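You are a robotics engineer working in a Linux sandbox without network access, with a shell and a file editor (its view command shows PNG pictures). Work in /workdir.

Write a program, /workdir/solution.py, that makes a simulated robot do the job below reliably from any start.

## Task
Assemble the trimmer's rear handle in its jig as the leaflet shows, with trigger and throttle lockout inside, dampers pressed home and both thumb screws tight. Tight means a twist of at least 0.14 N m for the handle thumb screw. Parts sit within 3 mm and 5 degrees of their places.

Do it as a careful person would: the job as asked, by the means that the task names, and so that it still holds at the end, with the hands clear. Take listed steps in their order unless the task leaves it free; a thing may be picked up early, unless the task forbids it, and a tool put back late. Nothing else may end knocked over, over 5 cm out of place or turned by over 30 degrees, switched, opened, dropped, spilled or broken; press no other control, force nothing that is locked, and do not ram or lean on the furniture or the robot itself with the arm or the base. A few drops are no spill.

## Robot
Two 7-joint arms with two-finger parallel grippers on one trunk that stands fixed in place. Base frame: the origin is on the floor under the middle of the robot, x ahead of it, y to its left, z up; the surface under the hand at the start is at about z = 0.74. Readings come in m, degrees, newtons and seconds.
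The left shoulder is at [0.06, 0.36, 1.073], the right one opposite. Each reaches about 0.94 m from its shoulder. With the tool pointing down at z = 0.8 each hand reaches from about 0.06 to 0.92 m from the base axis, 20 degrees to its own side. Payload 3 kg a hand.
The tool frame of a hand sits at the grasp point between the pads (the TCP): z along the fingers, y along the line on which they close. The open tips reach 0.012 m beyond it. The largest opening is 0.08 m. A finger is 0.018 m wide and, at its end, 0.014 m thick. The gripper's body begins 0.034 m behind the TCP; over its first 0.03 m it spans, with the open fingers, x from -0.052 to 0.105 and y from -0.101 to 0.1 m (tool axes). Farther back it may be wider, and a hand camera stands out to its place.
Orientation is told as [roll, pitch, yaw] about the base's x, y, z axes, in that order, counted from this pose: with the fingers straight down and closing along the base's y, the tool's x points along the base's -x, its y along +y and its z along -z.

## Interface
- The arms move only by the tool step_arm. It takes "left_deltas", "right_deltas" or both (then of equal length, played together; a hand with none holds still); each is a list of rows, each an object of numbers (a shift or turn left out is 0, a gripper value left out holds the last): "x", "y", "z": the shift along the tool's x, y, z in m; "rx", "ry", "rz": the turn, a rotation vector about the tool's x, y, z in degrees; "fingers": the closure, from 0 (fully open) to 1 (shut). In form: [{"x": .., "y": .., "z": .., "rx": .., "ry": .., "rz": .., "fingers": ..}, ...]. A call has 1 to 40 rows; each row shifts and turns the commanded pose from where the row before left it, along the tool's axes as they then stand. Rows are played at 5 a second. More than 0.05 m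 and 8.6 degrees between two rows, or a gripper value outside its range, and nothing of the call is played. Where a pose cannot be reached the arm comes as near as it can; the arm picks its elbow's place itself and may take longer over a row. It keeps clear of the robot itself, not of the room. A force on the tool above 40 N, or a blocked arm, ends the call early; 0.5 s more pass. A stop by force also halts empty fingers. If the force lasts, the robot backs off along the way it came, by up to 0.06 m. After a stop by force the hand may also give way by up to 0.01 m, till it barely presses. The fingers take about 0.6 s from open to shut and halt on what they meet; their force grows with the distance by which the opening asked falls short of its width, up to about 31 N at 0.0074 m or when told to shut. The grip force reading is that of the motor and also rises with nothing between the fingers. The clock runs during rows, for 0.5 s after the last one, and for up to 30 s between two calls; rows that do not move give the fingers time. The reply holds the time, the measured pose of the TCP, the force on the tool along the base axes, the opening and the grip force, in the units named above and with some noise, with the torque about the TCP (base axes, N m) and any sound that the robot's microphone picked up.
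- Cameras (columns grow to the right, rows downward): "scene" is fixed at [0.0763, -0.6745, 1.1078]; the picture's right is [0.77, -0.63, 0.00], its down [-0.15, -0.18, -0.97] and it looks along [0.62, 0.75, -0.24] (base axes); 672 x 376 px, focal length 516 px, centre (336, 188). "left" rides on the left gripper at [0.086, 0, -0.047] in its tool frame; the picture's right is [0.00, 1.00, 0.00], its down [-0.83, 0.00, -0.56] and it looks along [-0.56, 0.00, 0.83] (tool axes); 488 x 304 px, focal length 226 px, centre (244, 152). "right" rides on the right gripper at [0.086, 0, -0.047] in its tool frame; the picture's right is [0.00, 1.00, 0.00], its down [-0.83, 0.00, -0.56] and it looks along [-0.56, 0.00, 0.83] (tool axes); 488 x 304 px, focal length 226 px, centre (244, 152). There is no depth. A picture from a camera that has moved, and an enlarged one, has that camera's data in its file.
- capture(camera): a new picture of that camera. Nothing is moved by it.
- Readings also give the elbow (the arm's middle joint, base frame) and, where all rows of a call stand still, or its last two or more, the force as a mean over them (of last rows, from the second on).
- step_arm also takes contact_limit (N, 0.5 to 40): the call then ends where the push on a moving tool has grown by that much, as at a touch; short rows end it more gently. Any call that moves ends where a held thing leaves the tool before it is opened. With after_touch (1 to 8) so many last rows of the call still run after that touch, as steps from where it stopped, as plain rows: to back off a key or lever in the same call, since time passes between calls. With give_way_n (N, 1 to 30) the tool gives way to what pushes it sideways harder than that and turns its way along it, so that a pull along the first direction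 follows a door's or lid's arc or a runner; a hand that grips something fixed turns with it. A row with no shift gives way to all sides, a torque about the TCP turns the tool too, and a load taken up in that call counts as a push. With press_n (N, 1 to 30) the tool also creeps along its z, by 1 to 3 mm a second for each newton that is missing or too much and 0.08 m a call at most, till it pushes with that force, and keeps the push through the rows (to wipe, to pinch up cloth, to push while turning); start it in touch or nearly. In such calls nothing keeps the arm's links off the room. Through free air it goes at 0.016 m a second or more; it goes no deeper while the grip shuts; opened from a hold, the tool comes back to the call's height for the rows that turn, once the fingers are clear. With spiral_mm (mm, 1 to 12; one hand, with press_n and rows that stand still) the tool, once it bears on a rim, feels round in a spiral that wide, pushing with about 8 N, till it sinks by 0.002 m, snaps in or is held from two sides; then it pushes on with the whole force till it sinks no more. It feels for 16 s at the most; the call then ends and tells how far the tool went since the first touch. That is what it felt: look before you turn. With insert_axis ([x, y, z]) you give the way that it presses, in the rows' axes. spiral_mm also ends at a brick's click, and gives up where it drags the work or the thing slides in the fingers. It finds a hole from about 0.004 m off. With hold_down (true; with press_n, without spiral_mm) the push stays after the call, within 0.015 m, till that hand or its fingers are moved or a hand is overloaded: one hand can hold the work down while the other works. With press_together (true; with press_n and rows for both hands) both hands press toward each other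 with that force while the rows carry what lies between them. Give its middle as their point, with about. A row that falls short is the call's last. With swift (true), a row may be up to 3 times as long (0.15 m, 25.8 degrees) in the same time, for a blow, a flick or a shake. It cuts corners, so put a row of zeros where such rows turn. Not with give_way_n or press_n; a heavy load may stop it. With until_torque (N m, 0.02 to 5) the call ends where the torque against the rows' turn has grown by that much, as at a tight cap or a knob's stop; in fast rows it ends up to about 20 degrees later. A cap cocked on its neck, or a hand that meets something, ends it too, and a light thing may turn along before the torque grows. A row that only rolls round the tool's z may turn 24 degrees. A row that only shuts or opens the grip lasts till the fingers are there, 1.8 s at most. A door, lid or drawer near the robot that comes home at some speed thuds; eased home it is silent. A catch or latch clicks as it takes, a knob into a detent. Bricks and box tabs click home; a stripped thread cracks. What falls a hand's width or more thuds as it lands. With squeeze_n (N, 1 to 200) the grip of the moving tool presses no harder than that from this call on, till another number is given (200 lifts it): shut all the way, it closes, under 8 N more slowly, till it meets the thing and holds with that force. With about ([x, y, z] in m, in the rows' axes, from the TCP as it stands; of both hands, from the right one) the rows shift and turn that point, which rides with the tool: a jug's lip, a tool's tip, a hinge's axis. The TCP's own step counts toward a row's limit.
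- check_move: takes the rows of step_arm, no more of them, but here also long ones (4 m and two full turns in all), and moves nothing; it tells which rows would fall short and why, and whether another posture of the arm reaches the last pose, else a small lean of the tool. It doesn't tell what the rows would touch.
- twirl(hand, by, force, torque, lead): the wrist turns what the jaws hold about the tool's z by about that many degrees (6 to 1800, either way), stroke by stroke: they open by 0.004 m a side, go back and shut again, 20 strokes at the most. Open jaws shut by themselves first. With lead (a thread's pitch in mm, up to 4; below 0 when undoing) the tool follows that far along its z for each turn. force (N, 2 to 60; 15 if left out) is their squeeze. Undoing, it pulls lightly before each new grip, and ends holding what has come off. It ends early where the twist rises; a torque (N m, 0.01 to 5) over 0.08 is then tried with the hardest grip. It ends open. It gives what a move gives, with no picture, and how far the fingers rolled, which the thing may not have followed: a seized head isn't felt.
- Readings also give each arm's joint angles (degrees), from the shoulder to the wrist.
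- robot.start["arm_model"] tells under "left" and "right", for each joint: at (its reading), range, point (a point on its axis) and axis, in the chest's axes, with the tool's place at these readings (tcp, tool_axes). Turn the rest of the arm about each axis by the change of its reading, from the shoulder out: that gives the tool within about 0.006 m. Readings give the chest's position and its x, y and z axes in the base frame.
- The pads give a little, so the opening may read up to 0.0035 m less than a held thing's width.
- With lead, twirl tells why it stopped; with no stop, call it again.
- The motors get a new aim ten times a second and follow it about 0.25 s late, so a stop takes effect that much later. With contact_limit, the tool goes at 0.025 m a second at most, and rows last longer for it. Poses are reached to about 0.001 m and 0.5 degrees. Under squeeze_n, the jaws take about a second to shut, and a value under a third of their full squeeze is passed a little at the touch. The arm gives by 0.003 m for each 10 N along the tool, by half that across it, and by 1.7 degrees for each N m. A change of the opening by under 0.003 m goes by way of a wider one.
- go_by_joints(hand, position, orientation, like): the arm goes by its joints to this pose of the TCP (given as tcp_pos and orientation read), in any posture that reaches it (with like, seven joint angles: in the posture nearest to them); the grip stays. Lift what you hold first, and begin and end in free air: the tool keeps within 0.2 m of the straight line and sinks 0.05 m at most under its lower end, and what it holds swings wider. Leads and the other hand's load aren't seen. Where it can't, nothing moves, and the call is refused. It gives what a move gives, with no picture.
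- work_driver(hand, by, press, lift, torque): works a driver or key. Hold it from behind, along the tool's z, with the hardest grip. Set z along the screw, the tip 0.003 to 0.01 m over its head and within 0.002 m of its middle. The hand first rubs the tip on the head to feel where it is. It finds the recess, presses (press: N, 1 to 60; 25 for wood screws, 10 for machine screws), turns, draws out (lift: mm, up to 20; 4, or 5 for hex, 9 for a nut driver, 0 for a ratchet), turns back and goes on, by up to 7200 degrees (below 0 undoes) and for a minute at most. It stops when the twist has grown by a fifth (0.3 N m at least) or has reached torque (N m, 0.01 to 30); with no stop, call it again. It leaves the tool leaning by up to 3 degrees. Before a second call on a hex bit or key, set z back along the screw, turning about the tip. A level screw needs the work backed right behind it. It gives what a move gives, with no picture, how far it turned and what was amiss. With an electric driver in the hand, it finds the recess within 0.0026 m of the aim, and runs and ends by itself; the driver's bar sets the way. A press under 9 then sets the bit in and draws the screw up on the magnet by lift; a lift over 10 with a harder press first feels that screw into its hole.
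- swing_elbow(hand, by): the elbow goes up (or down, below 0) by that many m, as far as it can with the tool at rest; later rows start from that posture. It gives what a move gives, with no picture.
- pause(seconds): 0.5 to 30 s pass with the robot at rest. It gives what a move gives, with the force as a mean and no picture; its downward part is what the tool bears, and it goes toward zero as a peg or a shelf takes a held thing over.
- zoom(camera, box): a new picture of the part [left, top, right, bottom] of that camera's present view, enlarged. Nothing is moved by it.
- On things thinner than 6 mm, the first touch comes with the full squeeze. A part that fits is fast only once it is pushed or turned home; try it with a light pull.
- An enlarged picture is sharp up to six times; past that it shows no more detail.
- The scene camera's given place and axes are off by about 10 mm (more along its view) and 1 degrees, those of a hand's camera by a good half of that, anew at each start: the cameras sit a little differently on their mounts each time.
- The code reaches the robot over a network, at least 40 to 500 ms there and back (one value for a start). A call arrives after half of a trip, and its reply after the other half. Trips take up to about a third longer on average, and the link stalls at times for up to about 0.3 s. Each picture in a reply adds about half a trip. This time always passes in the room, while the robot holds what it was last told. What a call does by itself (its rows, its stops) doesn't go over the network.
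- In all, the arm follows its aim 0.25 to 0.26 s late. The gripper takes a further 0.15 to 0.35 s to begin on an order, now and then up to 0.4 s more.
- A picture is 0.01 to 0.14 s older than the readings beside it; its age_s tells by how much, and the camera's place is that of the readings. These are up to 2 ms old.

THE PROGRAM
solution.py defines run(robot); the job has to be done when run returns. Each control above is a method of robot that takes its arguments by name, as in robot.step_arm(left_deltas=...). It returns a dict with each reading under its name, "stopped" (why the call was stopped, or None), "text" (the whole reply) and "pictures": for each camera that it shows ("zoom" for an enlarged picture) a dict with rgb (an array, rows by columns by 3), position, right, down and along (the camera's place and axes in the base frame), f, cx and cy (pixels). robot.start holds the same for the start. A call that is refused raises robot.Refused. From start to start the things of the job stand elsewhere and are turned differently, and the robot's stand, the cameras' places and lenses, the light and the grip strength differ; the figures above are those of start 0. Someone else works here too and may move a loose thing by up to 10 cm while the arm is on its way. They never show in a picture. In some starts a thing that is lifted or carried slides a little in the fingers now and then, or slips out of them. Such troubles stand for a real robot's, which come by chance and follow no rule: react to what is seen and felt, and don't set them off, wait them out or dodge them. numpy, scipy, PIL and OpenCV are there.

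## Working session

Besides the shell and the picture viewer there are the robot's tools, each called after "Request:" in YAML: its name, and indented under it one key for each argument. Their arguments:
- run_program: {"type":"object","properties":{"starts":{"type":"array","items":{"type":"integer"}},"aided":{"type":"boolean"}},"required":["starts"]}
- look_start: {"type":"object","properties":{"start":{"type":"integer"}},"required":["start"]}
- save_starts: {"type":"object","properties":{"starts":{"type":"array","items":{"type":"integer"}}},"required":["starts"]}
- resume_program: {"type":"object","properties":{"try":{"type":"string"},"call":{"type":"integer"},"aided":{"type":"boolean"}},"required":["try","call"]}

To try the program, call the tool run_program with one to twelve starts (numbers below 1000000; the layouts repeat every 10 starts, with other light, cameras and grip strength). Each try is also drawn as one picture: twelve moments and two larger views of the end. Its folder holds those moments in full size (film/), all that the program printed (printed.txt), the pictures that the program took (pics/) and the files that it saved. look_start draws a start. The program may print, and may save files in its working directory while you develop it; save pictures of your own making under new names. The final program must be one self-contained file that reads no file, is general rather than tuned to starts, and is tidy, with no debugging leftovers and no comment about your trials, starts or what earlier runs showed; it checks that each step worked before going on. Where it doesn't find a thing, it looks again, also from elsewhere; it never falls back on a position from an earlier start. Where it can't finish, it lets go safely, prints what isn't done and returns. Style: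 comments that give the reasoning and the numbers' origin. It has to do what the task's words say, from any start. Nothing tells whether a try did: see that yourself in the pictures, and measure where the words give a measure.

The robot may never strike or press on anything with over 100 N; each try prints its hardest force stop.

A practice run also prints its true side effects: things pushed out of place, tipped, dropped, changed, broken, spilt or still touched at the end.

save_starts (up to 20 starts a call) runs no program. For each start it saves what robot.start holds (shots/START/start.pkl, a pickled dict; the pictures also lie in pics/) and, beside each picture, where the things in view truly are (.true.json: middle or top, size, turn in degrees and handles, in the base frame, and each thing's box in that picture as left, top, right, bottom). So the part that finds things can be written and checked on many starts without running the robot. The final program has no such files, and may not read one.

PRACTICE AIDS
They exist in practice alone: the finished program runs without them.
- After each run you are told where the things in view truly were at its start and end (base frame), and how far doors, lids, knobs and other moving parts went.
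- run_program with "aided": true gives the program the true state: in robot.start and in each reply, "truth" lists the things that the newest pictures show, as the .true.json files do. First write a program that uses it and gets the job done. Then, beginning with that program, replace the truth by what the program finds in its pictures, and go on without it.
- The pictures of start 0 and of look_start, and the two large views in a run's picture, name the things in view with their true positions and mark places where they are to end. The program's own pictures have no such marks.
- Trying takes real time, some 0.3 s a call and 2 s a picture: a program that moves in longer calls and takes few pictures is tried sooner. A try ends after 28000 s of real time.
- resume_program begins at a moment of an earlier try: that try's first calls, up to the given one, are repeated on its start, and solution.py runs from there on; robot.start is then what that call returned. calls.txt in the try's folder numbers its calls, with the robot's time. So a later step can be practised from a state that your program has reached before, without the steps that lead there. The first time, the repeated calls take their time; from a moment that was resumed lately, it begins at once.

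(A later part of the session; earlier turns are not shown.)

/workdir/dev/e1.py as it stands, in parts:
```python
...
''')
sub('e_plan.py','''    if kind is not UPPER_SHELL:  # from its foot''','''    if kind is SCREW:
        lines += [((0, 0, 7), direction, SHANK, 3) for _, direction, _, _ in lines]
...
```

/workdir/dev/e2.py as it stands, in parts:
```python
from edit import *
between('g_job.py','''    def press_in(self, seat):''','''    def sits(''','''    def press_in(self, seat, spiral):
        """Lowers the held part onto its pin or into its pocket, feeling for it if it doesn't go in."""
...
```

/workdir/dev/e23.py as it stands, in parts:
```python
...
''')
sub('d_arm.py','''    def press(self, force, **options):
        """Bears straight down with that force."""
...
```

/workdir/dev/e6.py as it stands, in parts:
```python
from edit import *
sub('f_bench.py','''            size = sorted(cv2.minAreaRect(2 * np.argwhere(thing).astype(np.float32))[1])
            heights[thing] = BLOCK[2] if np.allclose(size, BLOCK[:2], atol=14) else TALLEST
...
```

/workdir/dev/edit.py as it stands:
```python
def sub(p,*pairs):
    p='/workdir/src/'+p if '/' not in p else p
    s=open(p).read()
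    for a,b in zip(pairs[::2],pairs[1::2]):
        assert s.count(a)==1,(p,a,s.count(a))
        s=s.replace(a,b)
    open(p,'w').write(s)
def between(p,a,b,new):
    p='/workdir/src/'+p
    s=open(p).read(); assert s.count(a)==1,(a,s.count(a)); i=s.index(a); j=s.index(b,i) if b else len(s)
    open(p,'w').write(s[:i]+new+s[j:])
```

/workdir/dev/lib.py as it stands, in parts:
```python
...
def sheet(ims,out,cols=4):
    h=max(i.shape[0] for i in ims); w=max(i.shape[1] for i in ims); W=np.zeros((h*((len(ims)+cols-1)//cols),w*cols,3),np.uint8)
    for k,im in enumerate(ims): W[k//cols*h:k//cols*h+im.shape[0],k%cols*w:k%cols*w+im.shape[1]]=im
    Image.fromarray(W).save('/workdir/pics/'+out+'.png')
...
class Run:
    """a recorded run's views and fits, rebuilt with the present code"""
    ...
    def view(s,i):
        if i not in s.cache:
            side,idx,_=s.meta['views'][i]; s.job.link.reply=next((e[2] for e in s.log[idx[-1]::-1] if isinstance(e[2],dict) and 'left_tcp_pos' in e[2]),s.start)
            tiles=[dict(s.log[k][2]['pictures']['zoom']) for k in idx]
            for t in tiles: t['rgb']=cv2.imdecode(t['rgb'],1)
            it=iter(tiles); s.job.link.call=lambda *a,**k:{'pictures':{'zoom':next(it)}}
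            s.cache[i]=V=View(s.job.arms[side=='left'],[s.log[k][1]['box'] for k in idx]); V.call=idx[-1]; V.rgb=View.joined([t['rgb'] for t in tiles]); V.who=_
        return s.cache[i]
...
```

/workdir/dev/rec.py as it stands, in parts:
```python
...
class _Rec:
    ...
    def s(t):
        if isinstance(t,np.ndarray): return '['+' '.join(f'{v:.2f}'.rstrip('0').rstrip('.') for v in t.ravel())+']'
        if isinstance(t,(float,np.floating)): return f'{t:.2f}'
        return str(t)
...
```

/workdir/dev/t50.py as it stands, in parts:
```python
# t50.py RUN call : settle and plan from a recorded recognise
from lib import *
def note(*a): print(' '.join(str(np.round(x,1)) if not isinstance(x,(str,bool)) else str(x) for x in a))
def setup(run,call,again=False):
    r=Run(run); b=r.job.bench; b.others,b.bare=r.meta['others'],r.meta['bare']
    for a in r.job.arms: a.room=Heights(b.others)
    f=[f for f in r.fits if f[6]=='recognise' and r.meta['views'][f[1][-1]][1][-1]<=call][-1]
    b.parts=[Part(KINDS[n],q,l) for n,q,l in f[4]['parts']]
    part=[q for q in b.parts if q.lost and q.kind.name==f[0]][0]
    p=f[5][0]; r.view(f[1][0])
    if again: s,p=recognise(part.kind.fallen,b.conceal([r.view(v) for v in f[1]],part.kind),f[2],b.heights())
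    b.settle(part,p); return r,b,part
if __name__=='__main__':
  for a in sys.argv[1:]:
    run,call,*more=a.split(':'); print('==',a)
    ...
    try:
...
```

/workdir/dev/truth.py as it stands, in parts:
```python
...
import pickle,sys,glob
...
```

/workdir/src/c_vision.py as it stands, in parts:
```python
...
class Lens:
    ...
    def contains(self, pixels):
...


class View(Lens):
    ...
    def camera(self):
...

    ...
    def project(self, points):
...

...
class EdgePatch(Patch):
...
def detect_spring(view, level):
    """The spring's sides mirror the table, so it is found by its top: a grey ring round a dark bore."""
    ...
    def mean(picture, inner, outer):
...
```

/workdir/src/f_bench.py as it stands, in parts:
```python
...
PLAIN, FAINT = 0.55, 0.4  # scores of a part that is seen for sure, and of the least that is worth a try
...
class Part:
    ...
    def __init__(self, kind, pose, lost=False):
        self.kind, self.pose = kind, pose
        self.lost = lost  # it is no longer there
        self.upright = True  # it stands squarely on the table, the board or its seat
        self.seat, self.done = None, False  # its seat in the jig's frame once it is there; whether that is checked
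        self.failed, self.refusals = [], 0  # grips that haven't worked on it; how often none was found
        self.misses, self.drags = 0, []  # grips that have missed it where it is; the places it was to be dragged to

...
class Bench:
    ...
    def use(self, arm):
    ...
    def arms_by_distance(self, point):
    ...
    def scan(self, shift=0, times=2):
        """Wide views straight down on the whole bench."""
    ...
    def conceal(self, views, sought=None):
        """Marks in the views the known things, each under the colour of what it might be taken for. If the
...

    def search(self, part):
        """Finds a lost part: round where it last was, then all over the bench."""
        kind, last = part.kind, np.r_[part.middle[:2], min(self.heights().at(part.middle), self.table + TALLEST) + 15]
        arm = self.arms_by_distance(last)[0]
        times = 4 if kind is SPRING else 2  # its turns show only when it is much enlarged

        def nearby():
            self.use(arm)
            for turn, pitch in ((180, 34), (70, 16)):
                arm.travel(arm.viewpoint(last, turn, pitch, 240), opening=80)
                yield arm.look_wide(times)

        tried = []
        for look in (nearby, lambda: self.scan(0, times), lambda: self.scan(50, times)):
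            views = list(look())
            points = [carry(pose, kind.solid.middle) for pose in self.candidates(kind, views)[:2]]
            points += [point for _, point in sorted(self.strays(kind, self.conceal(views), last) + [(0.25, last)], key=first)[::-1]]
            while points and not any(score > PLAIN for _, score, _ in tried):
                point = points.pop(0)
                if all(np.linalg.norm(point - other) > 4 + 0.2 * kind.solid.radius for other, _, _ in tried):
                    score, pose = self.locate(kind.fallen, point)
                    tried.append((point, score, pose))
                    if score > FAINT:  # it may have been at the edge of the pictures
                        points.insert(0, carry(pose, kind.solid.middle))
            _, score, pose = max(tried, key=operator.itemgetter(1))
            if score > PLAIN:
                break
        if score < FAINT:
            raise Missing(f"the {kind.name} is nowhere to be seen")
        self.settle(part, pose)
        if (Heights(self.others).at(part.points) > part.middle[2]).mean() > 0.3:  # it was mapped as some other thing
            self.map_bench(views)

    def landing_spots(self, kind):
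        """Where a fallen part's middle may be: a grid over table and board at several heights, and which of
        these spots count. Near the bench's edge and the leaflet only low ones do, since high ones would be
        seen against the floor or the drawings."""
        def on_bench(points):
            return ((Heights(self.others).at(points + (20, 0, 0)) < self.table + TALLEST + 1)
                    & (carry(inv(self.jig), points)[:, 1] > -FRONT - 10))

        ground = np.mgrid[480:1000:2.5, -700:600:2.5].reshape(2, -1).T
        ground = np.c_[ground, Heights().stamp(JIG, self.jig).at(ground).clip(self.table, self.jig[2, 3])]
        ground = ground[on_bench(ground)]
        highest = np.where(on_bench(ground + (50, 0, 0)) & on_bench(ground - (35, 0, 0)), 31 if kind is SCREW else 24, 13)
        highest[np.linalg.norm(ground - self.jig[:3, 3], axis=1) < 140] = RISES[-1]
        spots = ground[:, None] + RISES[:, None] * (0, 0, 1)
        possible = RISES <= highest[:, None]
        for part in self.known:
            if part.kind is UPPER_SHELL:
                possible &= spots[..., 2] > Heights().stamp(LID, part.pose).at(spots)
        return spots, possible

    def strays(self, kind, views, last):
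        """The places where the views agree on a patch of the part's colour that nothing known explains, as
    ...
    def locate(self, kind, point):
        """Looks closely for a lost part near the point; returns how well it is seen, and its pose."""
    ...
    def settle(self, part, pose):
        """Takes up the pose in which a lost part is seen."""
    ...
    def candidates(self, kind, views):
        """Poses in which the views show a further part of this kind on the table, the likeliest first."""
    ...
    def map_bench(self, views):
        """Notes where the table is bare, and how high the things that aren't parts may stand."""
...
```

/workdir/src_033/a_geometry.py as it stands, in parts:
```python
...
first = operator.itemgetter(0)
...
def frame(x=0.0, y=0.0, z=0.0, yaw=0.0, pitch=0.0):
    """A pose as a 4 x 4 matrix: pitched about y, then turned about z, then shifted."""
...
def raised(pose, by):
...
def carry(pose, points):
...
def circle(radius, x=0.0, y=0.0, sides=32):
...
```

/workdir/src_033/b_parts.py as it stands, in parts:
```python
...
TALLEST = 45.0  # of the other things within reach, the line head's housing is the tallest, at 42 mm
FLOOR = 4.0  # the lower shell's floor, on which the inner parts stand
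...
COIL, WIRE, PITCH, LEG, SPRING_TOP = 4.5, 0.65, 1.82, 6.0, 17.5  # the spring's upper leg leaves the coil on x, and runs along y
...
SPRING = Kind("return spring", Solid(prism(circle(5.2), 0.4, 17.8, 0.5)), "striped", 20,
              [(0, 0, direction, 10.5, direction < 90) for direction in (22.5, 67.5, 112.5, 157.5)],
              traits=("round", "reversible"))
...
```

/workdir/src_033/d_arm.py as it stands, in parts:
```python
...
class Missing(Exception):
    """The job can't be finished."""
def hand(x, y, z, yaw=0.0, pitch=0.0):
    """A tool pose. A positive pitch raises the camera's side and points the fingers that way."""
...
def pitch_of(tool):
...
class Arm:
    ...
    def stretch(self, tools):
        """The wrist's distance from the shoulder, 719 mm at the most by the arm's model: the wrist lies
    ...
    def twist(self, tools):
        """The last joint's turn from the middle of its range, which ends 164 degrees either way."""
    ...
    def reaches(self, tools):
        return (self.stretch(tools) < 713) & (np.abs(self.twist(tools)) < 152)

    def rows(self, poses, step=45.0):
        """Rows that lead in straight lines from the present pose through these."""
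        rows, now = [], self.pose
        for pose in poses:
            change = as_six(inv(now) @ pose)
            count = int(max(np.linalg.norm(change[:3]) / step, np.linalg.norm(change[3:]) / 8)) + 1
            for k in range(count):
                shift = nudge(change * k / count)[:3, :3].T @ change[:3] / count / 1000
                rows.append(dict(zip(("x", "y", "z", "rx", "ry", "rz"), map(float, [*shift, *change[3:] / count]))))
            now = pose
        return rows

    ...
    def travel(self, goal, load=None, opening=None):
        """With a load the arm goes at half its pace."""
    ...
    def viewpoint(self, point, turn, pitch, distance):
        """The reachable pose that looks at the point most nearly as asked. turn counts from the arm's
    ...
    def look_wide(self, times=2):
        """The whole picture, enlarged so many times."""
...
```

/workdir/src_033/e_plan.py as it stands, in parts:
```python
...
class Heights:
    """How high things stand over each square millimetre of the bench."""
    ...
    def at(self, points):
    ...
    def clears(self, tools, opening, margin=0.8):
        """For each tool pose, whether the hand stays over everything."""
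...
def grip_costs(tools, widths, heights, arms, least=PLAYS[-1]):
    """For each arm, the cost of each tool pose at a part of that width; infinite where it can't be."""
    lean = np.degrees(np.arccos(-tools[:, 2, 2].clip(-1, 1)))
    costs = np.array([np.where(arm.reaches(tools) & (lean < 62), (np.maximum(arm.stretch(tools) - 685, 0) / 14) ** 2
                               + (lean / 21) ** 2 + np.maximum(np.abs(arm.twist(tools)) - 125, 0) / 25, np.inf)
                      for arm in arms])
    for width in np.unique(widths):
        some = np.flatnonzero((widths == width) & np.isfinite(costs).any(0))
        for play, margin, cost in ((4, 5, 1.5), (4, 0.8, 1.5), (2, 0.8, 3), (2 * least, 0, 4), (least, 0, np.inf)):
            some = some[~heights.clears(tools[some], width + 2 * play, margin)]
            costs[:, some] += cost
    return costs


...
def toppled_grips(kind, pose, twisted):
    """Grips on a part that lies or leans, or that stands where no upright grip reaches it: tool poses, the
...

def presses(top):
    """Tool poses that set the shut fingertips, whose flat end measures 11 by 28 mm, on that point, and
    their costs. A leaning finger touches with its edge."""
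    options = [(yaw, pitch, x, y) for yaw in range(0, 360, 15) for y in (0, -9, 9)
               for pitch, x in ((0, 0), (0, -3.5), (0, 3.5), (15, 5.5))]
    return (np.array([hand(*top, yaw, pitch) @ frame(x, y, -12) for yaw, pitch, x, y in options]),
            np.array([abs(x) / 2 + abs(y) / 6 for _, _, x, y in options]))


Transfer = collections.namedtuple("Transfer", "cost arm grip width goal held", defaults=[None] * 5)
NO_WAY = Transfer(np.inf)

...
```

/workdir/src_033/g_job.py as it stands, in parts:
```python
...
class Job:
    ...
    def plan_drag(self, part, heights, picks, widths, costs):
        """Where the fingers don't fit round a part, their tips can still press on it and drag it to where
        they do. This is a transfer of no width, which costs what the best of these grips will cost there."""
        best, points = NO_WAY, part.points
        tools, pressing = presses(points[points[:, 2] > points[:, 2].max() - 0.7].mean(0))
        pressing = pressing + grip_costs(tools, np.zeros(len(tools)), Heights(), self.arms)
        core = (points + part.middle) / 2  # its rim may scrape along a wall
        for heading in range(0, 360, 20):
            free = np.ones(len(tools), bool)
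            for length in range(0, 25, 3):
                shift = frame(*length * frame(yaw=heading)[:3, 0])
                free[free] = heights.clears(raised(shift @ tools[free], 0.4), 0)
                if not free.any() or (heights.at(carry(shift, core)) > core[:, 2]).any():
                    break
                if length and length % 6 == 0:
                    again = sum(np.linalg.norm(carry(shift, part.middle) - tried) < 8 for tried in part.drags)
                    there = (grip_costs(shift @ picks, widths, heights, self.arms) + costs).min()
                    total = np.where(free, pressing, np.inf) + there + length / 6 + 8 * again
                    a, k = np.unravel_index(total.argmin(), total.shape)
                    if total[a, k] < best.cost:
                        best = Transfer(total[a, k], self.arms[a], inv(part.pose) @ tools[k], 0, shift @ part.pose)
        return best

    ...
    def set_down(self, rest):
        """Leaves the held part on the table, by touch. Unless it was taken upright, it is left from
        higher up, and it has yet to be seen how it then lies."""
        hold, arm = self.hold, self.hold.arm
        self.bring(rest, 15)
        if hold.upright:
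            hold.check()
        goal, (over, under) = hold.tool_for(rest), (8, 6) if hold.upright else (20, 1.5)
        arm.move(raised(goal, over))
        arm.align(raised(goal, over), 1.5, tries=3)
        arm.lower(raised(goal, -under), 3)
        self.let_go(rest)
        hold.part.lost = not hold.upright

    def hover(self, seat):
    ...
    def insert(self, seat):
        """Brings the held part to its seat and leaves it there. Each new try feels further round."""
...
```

```bash
cd /workdir/dev; for s in 35 37 39; do echo == $s; grep -E "DROPPED|located|settled|^ *[0-9]+ plan|TROUBLE|stray|gap" ../runs/035_start$s/notes.txt | sed 's/return spring//' | cut -c1-130 | awk '/stray/{if(++n>2)next} !/stray/{n=0} {print}' | head -42; done; ./py truth.py 035_start37 return 70-110 | head -20
```

```text
== 35
 88 plan  left via [700. 169.] lean 6 cost 15.00 pitch 30.00 24.00 yaw 30.00 grip [6.06 3.5 21.22] 10.50
 90 plan  left via [700. 169.] lean 6 cost 14.30 pitch 30.00 24.00 yaw 30.00 grip [6.06 3.5 21.22] 10.50
144   stray [685 370 745.29] 0.15
144   stray [687.5 350 764.29] 0.15
151   located  1.00 [701.34 169.75 749.39] lean 0.00 yaw -115.50
151   settled  True [701.34 169.75 749.39] 0.00 0.00
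155 plan  left direct cost 4.27 pitch -12.00 -12.00 yaw 67.50 grip [-0.75 -1.81 24.38] 10.50
157 plan  left direct cost 3.53 pitch -12.00 -12.00 yaw 67.50 grip [-0.75 -1.81 24.38] 10.50
169 DROPPED  seat
170 TROUBLE the part has slipped out of the fingers
206   stray [995 -52.5 753.29] 0.18
206   stray [977.5 -37.5 764.29] 0.16
212   located  0.26 [771.64 39.4 771.43] lean 70.05 yaw -166.73
219   located  0.21 [1002.05 -63.04 743.58] lean 86.00 yaw -98.00
225   located  0.22 [980.24 -44.96 779.49] lean 30.29 yaw -17.41
233   located  0.30 [947.89 -0.19 742.89] lean 94.00 yaw -96.00
240   located  0.29 [972.71 -13.56 776.74] lean 58.03 yaw -7.98
350   stray [997.5 -47.5 753.29] 0.32
350   stray [997.5 -25 753.29] 0.28
356   located  0.26 [989.12 -14.37 761.92] lean 40.37 yaw -3.94
363   located  0.25 [988.04 -120.99 748.6] lean 78.01 yaw -10.72
372   located  0.26 [913.89 62.7 754.87] lean 92.00 yaw 174.00
479   stray [917.5 -75 745.29] 0.13
479   stray [917.5 -40 745.29] 0.13
== 37
 77 plan  right direct cost 11.66 pitch 24.00 24.00 yaw -67.50 grip [1.55 -3.75 24.7] 10.50
 79 plan  right direct cost 11.01 pitch 24.00 24.00 yaw -67.50 grip [1.55 -3.75 24.7] 10.50
 89 DROPPED  way
 90 TROUBLE the part has slipped out of the fingers
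125   stray [952.5 -295 745.3] 0.48
125   stray [697.5 -220 765.3] 0.19
131   located  0.87 [951.67 -293.59 745.72] lean 88.00 yaw -0.00
131   settled  False [951.67 -293.59 745.72] 88.00 -3.68
131 TROUBLE there is no way to take the 
165   stray [947.5 -292.5 745.3] 0.21
165   stray [757.5 -310 757.3] 0.15
172   located  0.90 [951.67 -293.59 745.59] lean 88.00 yaw 1.99
172   settled  False [951.67 -293.59 745.59] 88.00 -3.81
172 TROUBLE there is no way to take the 
206   stray [947.5 -292.5 745.3] 0.27
206   stray [812.5 -307.5 776.3] 0.14
212   located  0.87 [951.81 -293.58 745.8] lean 88.00 yaw 2.00
212   settled  False [951.81 -293.58 745.8] 88.00 -3.60
== 39
 81 plan  right direct cost 2.93 pitch 0.00 -0.00 yaw -157.50 grip [0 0 23.5] 10.50
 86 plan  right direct cost 2.32 pitch 0.00 -0.00 yaw -157.50 grip [0 0 23.5] 10.50
 99 DROPPED  seat
100 TROUBLE the part has slipped out of the fingers
136   stray [842.5 -110 757.2] 0.75
136   stray [827.5 -100 809.2] 0.16
142   located  0.96 [842.75 -110 758.02] lean 90.00 yaw 46.00
142   settled  False [842.75 -110 758.02] 90.00 -3.27
142 plan  right via [ 709. -268.] lean 162 cost 27.32 pitch -24.00 48.00 yaw -0.00 grip [-12.79 0 3.41] 10.50
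192   stray [707.5 -167.5 757.2] 0.17
192   stray [707.5 -187.5 791.2] 0.13
199   located  1.00 [712.08 -272.93 749.3] lean 0.00 yaw 98.00
199   settled  True [712.08 -272.93 749.3] 0.00 -0.00
203 plan  right direct cost 2.13 pitch 6.00 6.00 yaw -112.50 grip [-0.37 -0.88 24.01] 10.50
205 plan  right direct cost 1.26 pitch 6.00 6.00 yaw -112.50 grip [-0.37 -0.88 24.01] 10.50
216 DROPPED  way
217 TROUBLE the part has slipped out of the fingers
251   stray [797.5 -152.5 765.2] 0.53
251   stray [730 -72.5 757.2] 0.17
257   located  0.91 [797.25 -150.09 761.96] lean 90.00 yaw -86.00
257   settled  False [797.25 -150.09 761.96] 90.00 0.66
257 plan  right via [ 710. -269.] lean 174 cost 31.01 pitch -36.00 48.00 yaw -0.00 grip [-8.98 0 -2.37] 10.50
311   stray [690 -110 757.2] 0.13
317   located  1.00 [709.32 -268.68 749.3] lean 0.00 yaw 99.00
317   settled  True [709.32 -268.68 749.3] 0.00 -0.00
321 plan  right direct cost 2.13 pitch 6.00 6.00 yaw -112.50 grip [-0.37 -0.88 24.01] 10.50
324 plan  right direct cost 1.26 pitch 6.00 6.00 yaw -112.50 grip [-0.37 -0.88 24.01] 10.50
330 TROUBLE the fingers closed to 0 mm on the 
70 step_arm 123.4 [(904, -338, 749, -150.0, 0)]
85 step_arm 156.8 [(905, -338, 749, -150.0, 2)]
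88 step_arm 160.4 [(905, -338, 774, -150.0, 2)]
89 step_arm 163.6 [(951, -294, 745, 92.0, 90)]
```

```bash
cd /workdir/dev; cat > t62.py <<'EOF'
from lib import *
r=Run('035_start35'); b=r.job.bench; V=r.meta['views']; ims=[]
for i in range(6,len(V)):
    if V[i][2] in ('nearby','scan'):
        v=r.view(i); r.cache={}
        D=sorted(detect_spring(v,b.jig[2,3]+FLOOR),key=first)[::-1]
        print(i,v.who,v.camera[:3,3].round(),[(round(float(s),2),*p[:2,3].round().astype(int).tolist()) for s,p in D if np.linalg.norm(p[:2,3]-b.jig[:2,3])<170][:5])
        p=v.project(np.array([803,-11,770.])).astype(int)
        if v.contains(p-100) and v.contains(p+100): ims.append(v.rgb[p[1]-100:p[1]+100,p[0]-100:p[0]+100])
sheet(ims,'a',6)
EOF
./py t62.py
```

```text
26 nearby [703. 164. 996.] [(0.72, 736, -87), (0.72, 712, -80), (0.7, 732, 85), (0.67, 739, 88), (0.65, 741, -72)]
27 nearby [700. 248. 981.] [(0.64, 742, 91), (0.63, 730, 87), (0.6, 754, 85), (0.57, 733, 113), (0.56, 790, 13)]
36 nearby [ 780.   27. 1021.] [(0.74, 803, -11), (0.7, 718, -93), (0.69, 762, -96), (0.69, 819, -69), (0.69, 739, -96)]
37 nearby [794. 155. 986.] [(0.77, 747, -73), (0.76, 803, -12), (0.75, 820, -63), (0.73, 758, -73), (0.71, 744, 88)]
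53 scan [ 684.  305. 1069.] [(0.73, 730, 87), (0.69, 742, 91), (0.65, 712, -3), (0.61, 731, 113), (0.61, 756, 82)]
54 scan [ 824.  164. 1069.] [(0.83, 821, -65), (0.79, 803, -10), (0.72, 748, -75), (0.7, 726, -13), (0.68, 740, -90)]
55 scan [ 685.   35. 1070.] [(0.73, 794, -92), (0.73, 816, -70), (0.73, 735, -97), (0.69, 802, -11), (0.65, 720, -97)]
56 scan [ 685. -417. 1069.] [(0.91, 792, -104), (0.61, 744, -106), (0.58, 724, -104), (0.58, 752, -106), (0.55, 767, -104)]
57 scan [ 826. -276. 1068.] [(0.74, 781, -58), (0.71, 715, 28), (0.7, 803, -11), (0.69, 742, -66), (0.69, 726, -39)]
58 scan [ 685. -118. 1069.] [(0.71, 803, -11), (0.68, 728, 95), (0.67, 716, 92), (0.65, 739, 95), (0.63, 794, -96)]
68 scan [ 634.  357. 1069.] [(0.66, 740, 93), (0.64, 732, 115), (0.64, 728, 89), (0.62, 722, 46), (0.59, 755, 83)]
69 scan [ 774.  217. 1069.] [(0.76, 745, -72), (0.76, 818, -63), (0.73, 755, -72), (0.72, 802, -11), (0.71, 742, 89)]
70 scan [ 634.   86. 1069.] [(0.77, 733, -95), (0.71, 757, -95), (0.68, 802, -11), (0.66, 717, -94), (0.65, 814, -68)]
71 scan [ 636. -368. 1068.] [(0.8, 791, -104), (0.64, 772, -62), (0.59, 725, -57), (0.59, 809, -87), (0.58, 819, -75)]
72 scan [ 775. -228. 1068.] [(0.77, 779, -57), (0.76, 803, -11), (0.76, 714, 83), (0.69, 740, -64), (0.66, 722, 85)]
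73 scan [ 635.  -67. 1068.] [(0.69, 815, -29), (0.69, 803, -11), (0.67, 727, 97), (0.67, 792, -95), (0.67, 798, 47)]
```

View /workdir/pics/a.png

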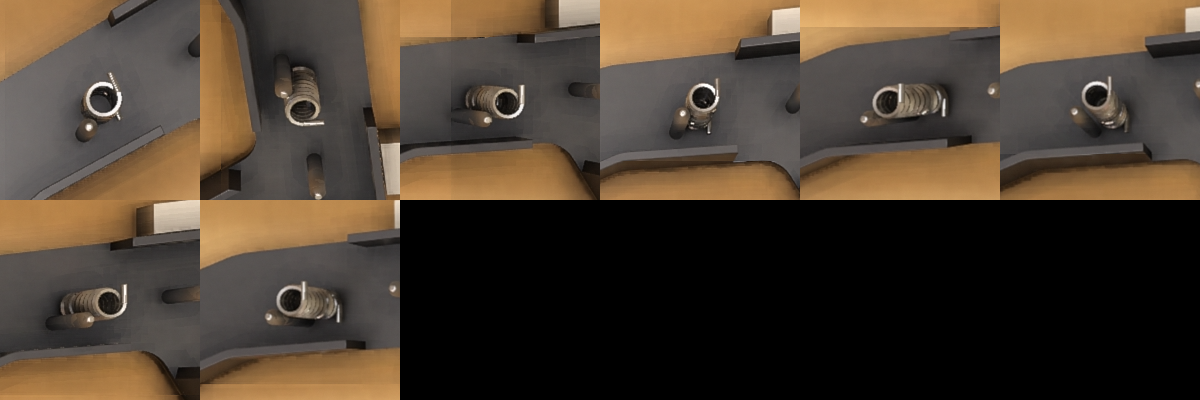

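```bash
cd /workdir/dev; cat > e7.py <<'EOF'
from edit import *
between('f_bench.py','    def search(self, part):','    def landing_spots','''    def search(self, part):
        """Finds a lost part: where it last was, then round there, then all over the bench."""
        kind = part.kind
        last = np.r_[part.middle[:2], min(self.heights().at(part.middle), self.table + TALLEST) + 15]
        arm = self.arms_by_distance(last)[0]
        times = 4 if kind is SPRING else 2  # its turns show only when it is much enlarged

        def nearby():
            self.use(arm)
            for turn, pitch in ((180, 34), (70, 16)):
                arm.travel(arm.viewpoint(last, turn, pitch, 240), opening=80)
                yield arm.look_wide(times)

        looks = [tuple] * part.laid + [nearby, lambda: self.scan(0, times), lambda: self.scan(50, times)]
        part.laid, tried = False, []
        for look in looks:
            views = list(look())
            points = self.leads(kind, views, last) if views else [part.middle]
            while points and not any(score > PLAIN for _, score, _ in tried):
                point = points.pop(0)
                if all(np.linalg.norm(point - other) > 4 + 0.2 * kind.solid.radius for other, _, _ in tried):
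                    score, pose = self.locate(kind.fallen, point)
                    tried.append((point, score, pose))
                    if score > FAINT:  # it may have been at the edge of the pictures
                        points.insert(0, carry(pose, kind.solid.middle))
            _, score, pose = max(tried, key=operator.itemgetter(1))
            if score > PLAIN:
                break
        if score < FAINT:
            raise Missing(f"the {kind.name} is nowhere to be seen")
        self.settle(part, pose)
        if (Heights(self.others).at(part.points) > part.middle[2]).mean() > 0.3:  # it was mapped as some other thing
            self.map_bench(views)

    def leads(self, kind, views, last):
        """The points at which wide views suggest a closer look, the likeliest first."""
        poses = self.candidates(kind, views)[:2]
        leads = [(1, carry(pose, kind.solid.middle)) for pose in poses] + [(0.25, last)]
        leads += self.strays(kind, self.conceal(views), last)
        if kind is SPRING:
            leads += [(0.35, point) for point in self.rings_on_jig(views)]
        return [point for _, point in sorted(leads, key=lambda lead: -lead[0])]

    def rings_on_jig(self, views):
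        """Where the spring may stand on the board or in the shell. Other things there look like its top
        from one side, but not at the same place from several."""
        heights, found = self.heights(), []
        for view, level in itertools.product(views, self.jig[2, 3] + np.array([0, FLOOR])):
            found += [(*carry(pose, SPRING.solid.middle), score - 0.4) for score, pose in detect_spring(view, level)
                      if abs(heights.at(circle(COIL, *pose[:2, 3])).min() - level) < 1]
        points, scores = np.hsplit(np.reshape(found, (-1, 4)), [3])
        distances = np.linalg.norm(points - points[:, None], axis=2)
        votes = (distances < 2.5) @ scores
        for _ in range(2):
            if votes.any():
                note('  ring', points[votes.argmax()], votes.max())
                yield points[votes.argmax()]
                votes[distances[votes.argmax()] < 10] = 0

''')
sub('f_bench.py','''        self.lost = lost  # it is no longer there
''','''        self.lost, self.laid = lost, False  # it must be looked for; it has only just been laid down there
''')
sub('g_job.py','''        hold.part.lost = not hold.upright
''','''        hold.part.lost = hold.part.laid = not hold.upright
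''','''        tools, pressing = presses(points[points[:, 2] > points[:, 2].max() - 0.7].mean(0))
''','''        tools, pressing = presses(points[points[:, 2] > points[:, 2].max() - 0.7])
''')
between('e_plan.py','def presses(top):','Transfer = ','''def presses(top):
    """Tool poses that set the shut fingertips, whose flat end measures 11 by 28 mm, amid these points, and
    their costs. A leaning finger touches with its edge; it reaches farthest on the top's near side."""
    middle, near = top.mean(0), 0.3 * top.mean(0) + 0.7 * top[top[:, 0].argmin()]
    ways = [(middle, 0, 0), (middle, 0, -3.5), (middle, 0, 3.5), (middle, 15, 5.5), (middle, 30, 6), (near, 42, 6.5)]
    options = [(hand(*point, yaw, pitch) @ frame(x, y, -12), abs(x) / 2 + abs(y) / 6)
               for yaw in range(0, 360, 15) for y in (0, -9, 9) for point, pitch, x in ways]
    return map(np.array, zip(*options))


''')
EOF
./py e7.py; cat > t63.py <<'EOF'
from lib import *
r=Run('035_start35'); b=r.job.bench; b.others,b.bare=r.meta['others'],r.meta['bare']
for ids in ([36,37],range(53,59)):
    t=time.time(); list(b.rings_on_jig([r.view(i) for i in ids])); print(time.time()-t)
EOF
./py t63.py; ./py t50.py 035_start37:131 035_start37:212
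```

```text
  ring [803.02400059 -11.28348271 765.3924131 ] 0.700156569480896
  ring [747.31246748 -73.28068628 765.3924131 ] 0.3673899471759796
1.06378173828125
  ring [802.64358327 -10.42254205 765.3924131 ] 1.2899842262268066
  ring [820.84358327 -65.02254205 765.3924131 ] 0.5985056161880493
2.902085781097412
== 035_start37:131
  settled return spring False [ 951.67136553 -293.59273105  745.71832879] 88.0 -3.678634472689396
there is no way to take the return spring
    2.0 s
== 035_start37:212
  settled return spring False [ 951.81453789 -293.57863447  745.79696326] 88.00040632980618 -3.6000000000000227
there is no way to take the return spring
    2.0 s
```

```bash
cd /workdir/dev; cat > t64.py <<'EOF'
from t50 import *
r,b,part=setup('035_start37',131); arm=r.job.arms[0]; H=b.heights(part); points=part.points
tools,c=presses(points[points[:,2]>points[:,2].max()-0.7]); s=arm.stretch(tools); k=s.argsort()[:4]
print(s[k],[pitch_of(t) for t in tools[k]],arm.twist(tools[k]),H.clears(raised(tools[k],.4),0),tools[k,:3,3])
for tw in (0,1):
    picks,helds,widths,costs=toppled_grips(part.kind,part.pose,tw); s=arm.stretch(picks); ok=np.array([H.clears(p,w+2,0) for p,w in zip(picks,widths)])
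    k=np.where(ok,s,999).argsort()[:3]; print(s.min(),s[k],[pitch_of(t) for t in picks[k]])
print([(p,round(float(arm.stretch(hand(945,-293,751,4,p)@frame(6.5,0,-12))))) for p in range(24,61,6)])
print(r.start['arm_model']['right'])
EOF
./py t64.py | cut -c1-1500
```

```text
  settled return spring False [ 951.67136553 -293.59273105  745.71832879] 88.0 -3.678634472689396
[714.24776147 714.5878948  715.03825433 715.21625205] [42.0, 42.0, 42.0, 42.0] [145.18377409 131.28321607 116.20044674 130.70255463] [ True  True  True  True] [[ 941.49502022 -285.72739333  763.94390338]
 [ 943.71538405 -302.59273105  763.94390338]
 [ 941.49502022 -301.45806878  763.94390338]
 [ 943.71538405 -293.59273105  763.94390338]]
712.8057278856417 [714.29102167 716.25078755 718.56514345] [48.00000000000001, 42.0, 48.00000000000001]
712.8057278856417 [714.29102167 714.30470661 714.79943504] [48.00000000000001, 48.00000000000001, 48.00000000000001]
[(24, 894), (30, 919), (36, 944), (42, 969), (48, 993), (54, 1016), (60, 1038)]
{'at': [-10.03, -10.92, 0.07, 136.19, 0.01, 54.73, -9.95], 'range': [[-164.0, 164.0], [-99.0, 99.0], [-164.0, 164.0], [6.0, 174.0], [-164.0, 164.0], [-33.0, 179.0], [-209.0, 119.0]], 'point': [[0.06, -0.36, 0.0], [0.06, -0.36, 0.0], [0.0011, -0.3496, 0.3103], [0.0809, -0.3636, 0.3259], [0.4365, -0.4261, 0.1715], [0.4365, -0.4261, 0.1715], [0.5232, -0.4414, 0.0645]], 'axis': [[0.0, 0.0, 1.0], [0.1742, 0.9847, 0.0], [-0.1865, 0.033, 0.9819], [0.173, 0.9849, -0.0002], [0.804, -0.1414, -0.5775], [0.1731, 0.9849, -0.0001], [-0.0002, -0.0001, -1.0]], 'slides': [False, False, False, False, False, False, False], 'tcp': [0.5232, -0.4414, -0.0355], 'tool_axes': [[-1.0, 0.0004, 0.0002], [0.0004, 1.0, -0.0001], [-0.0002, -0.0001, -1.0]]}
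```

```bash
cd /workdir/dev; cat > e8.py <<'EOF'
from edit import *
sub('d_arm.py','(self.stretch(tools) < 713)','(self.stretch(tools) < 718)')
between('e_plan.py','''    costs = np.array([np.where(arm.reaches(tools) & (lean < 62)''','    for width in np.unique(widths)','''    costs = np.array([np.where(lean < 62, arm.strain(tools) + (lean / 21) ** 2, np.inf) for arm in arms])
''')
sub('d_arm.py','''    def rows(self, poses, step=45.0):''','''    def strain(self, tools):
        """A cost that rises toward the ends of the reach and of the last joint's range, and is infinite beyond."""
        stretch, twist = self.stretch(tools), np.abs(self.twist(tools))
        cost = ((stretch - 685).clip(0) / 14) ** 2 + 3 * (stretch - 712).clip(0) + (twist - 125).clip(0) / 25
        return np.where(self.reaches(tools), cost, np.inf)

    def rows(self, poses, step=45.0):''')
EOF
./py e8.py; ./py t50.py 035_start37:131; cat ../src/a_geometry.py; cd ../src; grep -v "^ *note(" *.py -h | awk 'length>120' | wc -l
```

```text
== 035_start37:131
  settled return spring False [ 951.67136553 -293.59273105  745.71832879] 88.0 -3.678634472689396
plan return spring right via [ 701. -371.] lean 172 cost 36.492345671822285 pitch 48.00000000000001 -36.0 yaw -180.0 grip [-9.72521719  0.         -0.9707572 ] 10.5
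    0.7 s
import collections
import functools
import itertools
import math
import operator

import cv2
import numpy as np
from scipy.spatial.transform import Rotation

inv = np.linalg.inv
first = operator.itemgetter(0)


# ---------------------------------------------------------------- frames and solids

def frame(x=0.0, y=0.0, z=0.0, yaw=0.0, pitch=0.0):
    """A pose as a 4 x 4 matrix: pitched about y, then turned about z, then shifted."""
    c, s = math.cos(math.radians(yaw)), math.sin(math.radians(yaw))
    a, b = math.cos(math.radians(pitch)), math.sin(math.radians(pitch))
    return np.array([[c * a, -s, c * b, x], [s * a, c, s * b, y], [-b, 0, a, z], [0, 0, 0, 1]])


def nudge(six):
    """A pose from a shift and a rotation vector."""
    pose = np.eye(4)
    pose[:3, :3] = cv2.Rodrigues(np.radians(np.asarray(six[3:6], float)))[0]
    pose[:3, 3] = six[:3]
    return pose


def as_six(pose):
    return np.r_[pose[:3, 3], Rotation.from_matrix(pose[:3, :3]).as_rotvec(degrees=True)]


def raised(pose, by):
    return frame(z=by) @ pose


def carry(pose, points):
    return np.asarray(points, float) @ pose[:3, :3].T + pose[:3, 3]


def wrap(angle):
    return (angle + 180) % 360 - 180


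def yaw_of(pose):
    """The turn about the vertical, read from the y axis, which a pitch leaves alone."""
    return math.degrees(math.atan2(-pose[0, 1], pose[1, 1]))


def lean_of(pose):
    """The angle between the pose's z axis and the vertical."""
    return math.degrees(math.acos(np.clip(pose[2, 2], -1, 1)))


def about(pose, point, turn):
    """The pose, turned about one of its own points by a turn given in the base's axes."""
    centre = frame(*carry(pose, point))
    return centre @ turn @ inv(centre) @ pose


def eased(pose, point, by):
    """The pose, turned about one of its points by up to that angle toward upright."""
    axis = np.cross(pose[:3, 2], (0, 0, 1))
    return about(pose, point, nudge(np.r_[0, 0, 0, axis * min(by, lean_of(pose)) / max(np.linalg.norm(axis), 1e-9)]))


def circle(radius, x=0.0, y=0.0, sides=32):
    angles = np.arange(sides) * 2 * np.pi / sides
    return np.c_[x + radius * np.cos(angles), y + radius * np.sin(angles)]


def box(x0, x1, y0, y1):
    return np.array([(x0, y0), (x1, y0), (x1, y1), (x0, y1)], float)


def rounded(corners):
    """A polygon from (x, y, radius) corners, each replaced by an arc of that radius."""
    corners = np.array(corners, float)
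    points = []
    for before, here, after in zip(np.roll(corners, 1, 0), corners, np.roll(corners, -1, 0)):
        heading = math.atan2(here[1] - before[1], here[0] - before[0])
        turn = math.radians(wrap(math.degrees(math.atan2(after[1] - here[1], after[0] - here[0]) - heading)))
        radius = math.copysign(here[2], turn)
        along = np.array([math.cos(heading), math.sin(heading)])
        centre = here[:2] - along * radius * math.tan(turn / 2) + radius * np.array([-along[1], along[0]])
        for angle in heading + turn * np.linspace(0, 1, 7 if here[2] else 1):
            points.append(centre + radius * np.array([math.sin(angle), -math.cos(angle)]))
    return np.array(points)


def divided(outline, longest=20):
    """The outline with corners added, so that a side may leave the picture piece by piece."""
    pairs = zip(outline, np.roll(outline, -1, 0))
    return np.vstack([np.linspace(a, b, int(np.linalg.norm(b - a) // longest) + 1, False) for a, b in pairs])


def inset(outline, by):
    """The anticlockwise outline with each side moved inward."""
    side = np.roll(outline, -1, 0) - outline
    normal = np.c_[-side[:, 1], side[:, 0]] / np.linalg.norm(side, axis=1)[:, None]
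    other = np.roll(normal, 1, 0)
    return outline + by * (normal + other) / (1 + (normal * other).sum(1))[:, None]


def prism(outline, bottom, top, bevel=0.0, window=None):
    """Rings (level, corner, xyz) of an upright prism with bevelled rims, and perhaps a window."""
    def ring(z, by):
        points = inset(outline, by)
        if window is not None:  # one polygon: round the outside, across, and back round the window
            inner = inset(window, -by)[::-1]
            points = np.vstack([points, points[:1], inner[-1:], inner])
        return np.c_[points, np.full(len(points), z)]

    if not bevel:
        return np.array([ring(bottom, 0), ring(top, 0)])
    return np.array([ring(bottom, bevel), ring(bottom + bevel, 0), ring(top - bevel, 0), ring(top, bevel)])


def rod(radius, start, length, yaw, bevel=0.0):
    """Rings of a level cylinder that runs from a point toward that yaw."""
    return carry(frame(*start, yaw, 90), prism(circle(radius, sides=20), 0, length, bevel))


class Solid:
    """A union of closed bodies, each given as stacked rings; knows its silhouette from any eye."""

    def __init__(self, *bodies, middle=None):
        self.bodies = bodies
        self.vertices = np.concatenate([body.reshape(-1, 3) for body in bodies])
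        self.faces, edges, start = [], [], 0
        for body in bodies:
            levels, n = body.shape[:2]
            index = start + np.arange(levels * n).reshape(levels, n)
            sides = len(self.faces) + np.arange((levels - 1) * n).reshape(levels - 1, n)
            beside = np.vstack([np.full(n, sides.max() + 1), sides, np.full(n, sides.max() + 2)])
            after = np.roll(index, -1, 1)
            self.faces += list(np.stack([index[:-1], after[:-1], after[1:], index[1:]], -1).reshape(-1, 4))
            self.faces += [index[0, ::-1], index[-1]]
            edges.append(np.stack([index, after, beside[:-1], beside[1:]], -1).reshape(-1, 4))
            edges.append(np.stack([index[:-1], index[1:], sides, np.roll(sides, 1, 1)], -1).reshape(-1, 4))
            start += levels * n
        self.edges = np.concatenate(edges)  # two vertices, then the two faces that meet there
        corners = [self.vertices[face] for face in self.faces]
        self.centres = np.array([c.mean(0) for c in corners])
        self.normals = np.array([np.cross(c, np.roll(c, -1, 0)).sum(0) for c in corners])
        low, high = self.vertices.min(0), self.vertices.max(0)
        self.middle, self.height = (low + high) / 2 if middle is None else middle, high[2]
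        self.radius = np.linalg.norm(self.vertices - self.middle, axis=1).max()

    def facing(self, in_camera):
        return ((inv(in_camera)[:3, 3] - self.centres) * self.normals).sum(1) > 0

    def mask(self, view, in_camera):
        picture = np.zeros(view.shape, np.uint8)
        pixels = np.round(16 * view.pixels(carry(in_camera, self.vertices))).astype(np.int32)
        for k in np.flatnonzero(self.facing(in_camera)):
            cv2.fillPoly(picture, [pixels[self.faces[k]]], 1, shift=4)
        return picture

    def silhouette(self, view, in_camera, count):
        """Evenly spread points of the silhouette, and their outward normals in the picture."""
        facing, corners = self.facing(in_camera), view.pixels(carry(in_camera, self.vertices))
        edges = self.edges[facing[self.edges[:, 2]] != facing[self.edges[:, 3]]]
        edges = edges[view.contains(corners)[edges[:, :2]].any(1)]
        if not len(edges):
            return np.zeros((0, 3)), np.zeros((0, 2))
        flat = corners[edges[:, 1]] - corners[edges[:, 0]]
        length = np.linalg.norm(flat, axis=1) + 1e-9
        ends = np.cumsum(length)
        marks = (np.arange(count) + 0.5) * ends[-1] / count
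        k = np.searchsorted(ends, marks)
        share = ((ends[k] - marks) / length[k])[:, None]
        points = self.vertices[edges[k, 0]] * share + self.vertices[edges[k, 1]] * (1 - share)
        normals = np.c_[flat[k, 1], -flat[k, 0]] / length[k, None]
        pixels, mask = view.pixels(carry(in_camera, points)), self.mask(view, in_camera)
        ahead, behind = sample(mask, pixels + 2 * normals), sample(mask, pixels - 2 * normals)
        keep = (ahead != behind) & view.contains(pixels)
        return points[keep], np.where(ahead[:, None] > 0, -normals, normals)[keep]


def sample(picture, pixels, outside=0):
    """The picture's values at any array of (column, row) places."""
    places = np.asarray(pixels, np.float32)
    if not places.size:
        return np.zeros(places.shape[:-1], picture.dtype)
    table = places.reshape(len(places), -1, 2)
    way = cv2.INTER_LINEAR if picture.dtype == np.float32 else cv2.INTER_NEAREST
    values = cv2.remap(picture, table, None, way, borderMode=cv2.BORDER_CONSTANT, borderValue=outside)
    return values.reshape(places.shape[:-1] + picture.shape[2:])
36
```

```bash
cd /workdir/src; grep -n "" *.py | grep -v ": *note(" | awk -F: '{l=$0; sub(/^[^:]*:[^:]*:/,"",l); if(length(l)>120) print substr($1,1,1) ":" $2 ":" l}'
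```

```text
b:23:BLOCKS = [(91.5, -19, 0, 18, 18, WALL), (75, 35.5, -45.8, 26, 18, WALL), (43, 64, 6, 24, 10, 11), (-76, 35, 23, 24, 10, 11),
b:45:            *[carry(frame(x, y, 0, yaw), prism(box(-a / 2, a / 2, -b / 2, b / 2), 0, top)) for x, y, yaw, a, b, top in BLOCKS])
b:70:        return pose @ frame(*middle) @ np.diag([-1.0, 1, -1, 1] if middle[1] > 1 else [1.0, -1, -1, 1]) @ frame(*-middle)
b:90:             "yellow", 11, [(0, 0, 90, 12, 0), (0, 0, 0, 12, 0), (6.05, 0, 0, 24.1, 8)], (4.0, 13.1), traits=("reversible",))
b:94:COIL, WIRE, PITCH, LEG, SPRING_TOP = 4.5, 0.65, 1.82, 6.0, 17.5  # the spring's upper leg leaves the coil on x, and runs along y
b:118:    *SCREW.solid.bodies, prism(circle(5.3, sides=16), KNOB - 3, KNOB + 0.1), prism(circle(SHANK / 2, sides=12), 0, KNOB - 3),
c:38:        waves = [(window / window.sum() * wave(2 * np.pi * along / 1.8)).astype(np.float32) for wave in (np.cos, np.sin)]
c:214:        self.patch = np.nan_to_num(cv2.warpAffine(likeness, warp, (2 * (half + self.roam) + 1,) * 2, borderValue=np.nan), nan=0.3)
c:250:        templates = [np.bincount(cells, wave * facing, np.prod(self.shape)).reshape(self.shape) for wave in (self.WAVE.real, self.WAVE.imag)]
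c:258:        edges = edge_directions(view, view.scale(point), 0.4, 0.08) * ~(view.fingers() | view.explained["parts"])[..., None]
c:310:            (_, score, _, at), turn = max(((cv2.minMaxLoc(patch.response(frame(*point) @ turn)), turn) for turn in turns),
c:313:                found.append((score, frame(*view.on_level(pixel + (np.array(at) - patch.roam) / patch.shrink, point[2])) @ turn))
c:332:    step, most = {UPPER_SHELL: (8, 16), SPRING: (6, 90), FALLEN_SCREW: (9, 180)}.get(kind, (18, 90 if kind.reversible else 180))
d:223:            if self.reaches(pose) and self.stretch(pose) < 705 and pose[2, 3] > CRUISE and self.room.clears(pose, 80, 15):
e:61:    return np.vstack([finger, finger * (1, -1, 1), patch(-22, 22, -101, 101, -31, 11), patch(-52, -22, -30, 30, -41, 10),
e:111:    lines = [((x, y, middle), frame(yaw=direction)[:3, 0], width, min(cost, 3)) for x, y, direction, width, cost in grips]
e:115:        lines += [((x, y, middle), (0, 0, 1), 2 * (kind.solid.height - middle), 1) for x, y, *_ in grips[:1 + kind.flat]]
e:116:    if kind.flat and abs(pose[2, 2]) < 0.8:  # a lever on its edge: at its peak, and from end to end if that is square enough
e:143:        askew, heading = math.degrees(math.asin(np.clip(direction[2], -1, 1))), math.degrees(math.atan2(*direction[1::-1]))
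e:148:        for side, pitch, depth, aside in itertools.product((-90, 90), range(-42, 61, 6), (-5, -2, 2, 5.5, 8.5, 11, 14, 18), (0, -4, 4)):
e:183:    costs += np.where(on_edge, lean / 3, np.where((share < 1.4) & (rolls == 0), 4 * share ** 2, 30 + lean / 3 + np.abs(rolls)))
f:246:        highest = np.where(on_bench(ground + (50, 0, 0)) & on_bench(ground - (35, 0, 0)), 31 if kind is SCREW else 24, 13)
f:264:        scores = (np.nansum(seen, 0) / np.maximum(np.isfinite(seen).sum(0), 2) + np.nan_to_num(np.fmin.reduce(seen))) / 2
f:266:        scores *= possible * (1 - RISES / 400) * (0.6 + 0.4 * nearness) * (0.6 + 0.4 * Heights(self.bare).at(spots[:, :1]))
f:310:        part.upright = bool(lean_of(pose) < (2.5 if kind is UPPER_SHELL else 5 if kind.flat else 10) and abs(drop) < 2.5)
f:392:        heights, self.bare = (np.kron(grid, np.ones((2, 2))).astype(np.float32) for grid in (self.table + heights, bare))
f:414:        order = (np.maximum(spots[:, 0] - 700, 3 * (700 - spots[:, 0])) + 0.3 * np.linalg.norm(spots - part.middle[:2], axis=1)
g:65:        planners = [self.plan_upright] * part.upright + [self.plan_toppled, functools.partial(self.plan_toppled, twisted=True)]
g:105:                        total = own[k] + grip_costs(goals @ inv(helds[k]), np.full(len(goals), widths[k]), room, [arm], least)[0]
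g:108:                            found = Transfer(total.min(), arm, inv(part.pose) @ picks[k], widths[k], goals[total.argmin()], helds[k])
g:112:        bar = (taking + leaving).min() + 12 * part.misses - 25  # dragging is for when grips are very poor, or have missed
g:166:            pose, share = refine(part.kind, views, part.pose, reach, (5, 5, 0.2, 0.01, 0.01, 0.01 if part.kind.round else 10),
g:245:            pose, share = refine(kind, [view], part.pose, 3, (1, 2, 0.1, 0.5, 0.5, 0.01 if kind.round else 4), heights=self.bench.heights(part))
g:430:            not part.lost, part.upright and part.pose[2, 3] < bench.table + 1, np.linalg.norm(part.middle - place[:3, 3])))
g:439:                    part.done = self.finish(arm, part, own, bench.look_round(arm, part.middle, kind.solid.radius, [(140, 0)]))
g:472:        return [k for k, (_, seat) in enumerate(STEPS) if not any(part.done and part.seat is seat for part in self.bench.parts)]
```

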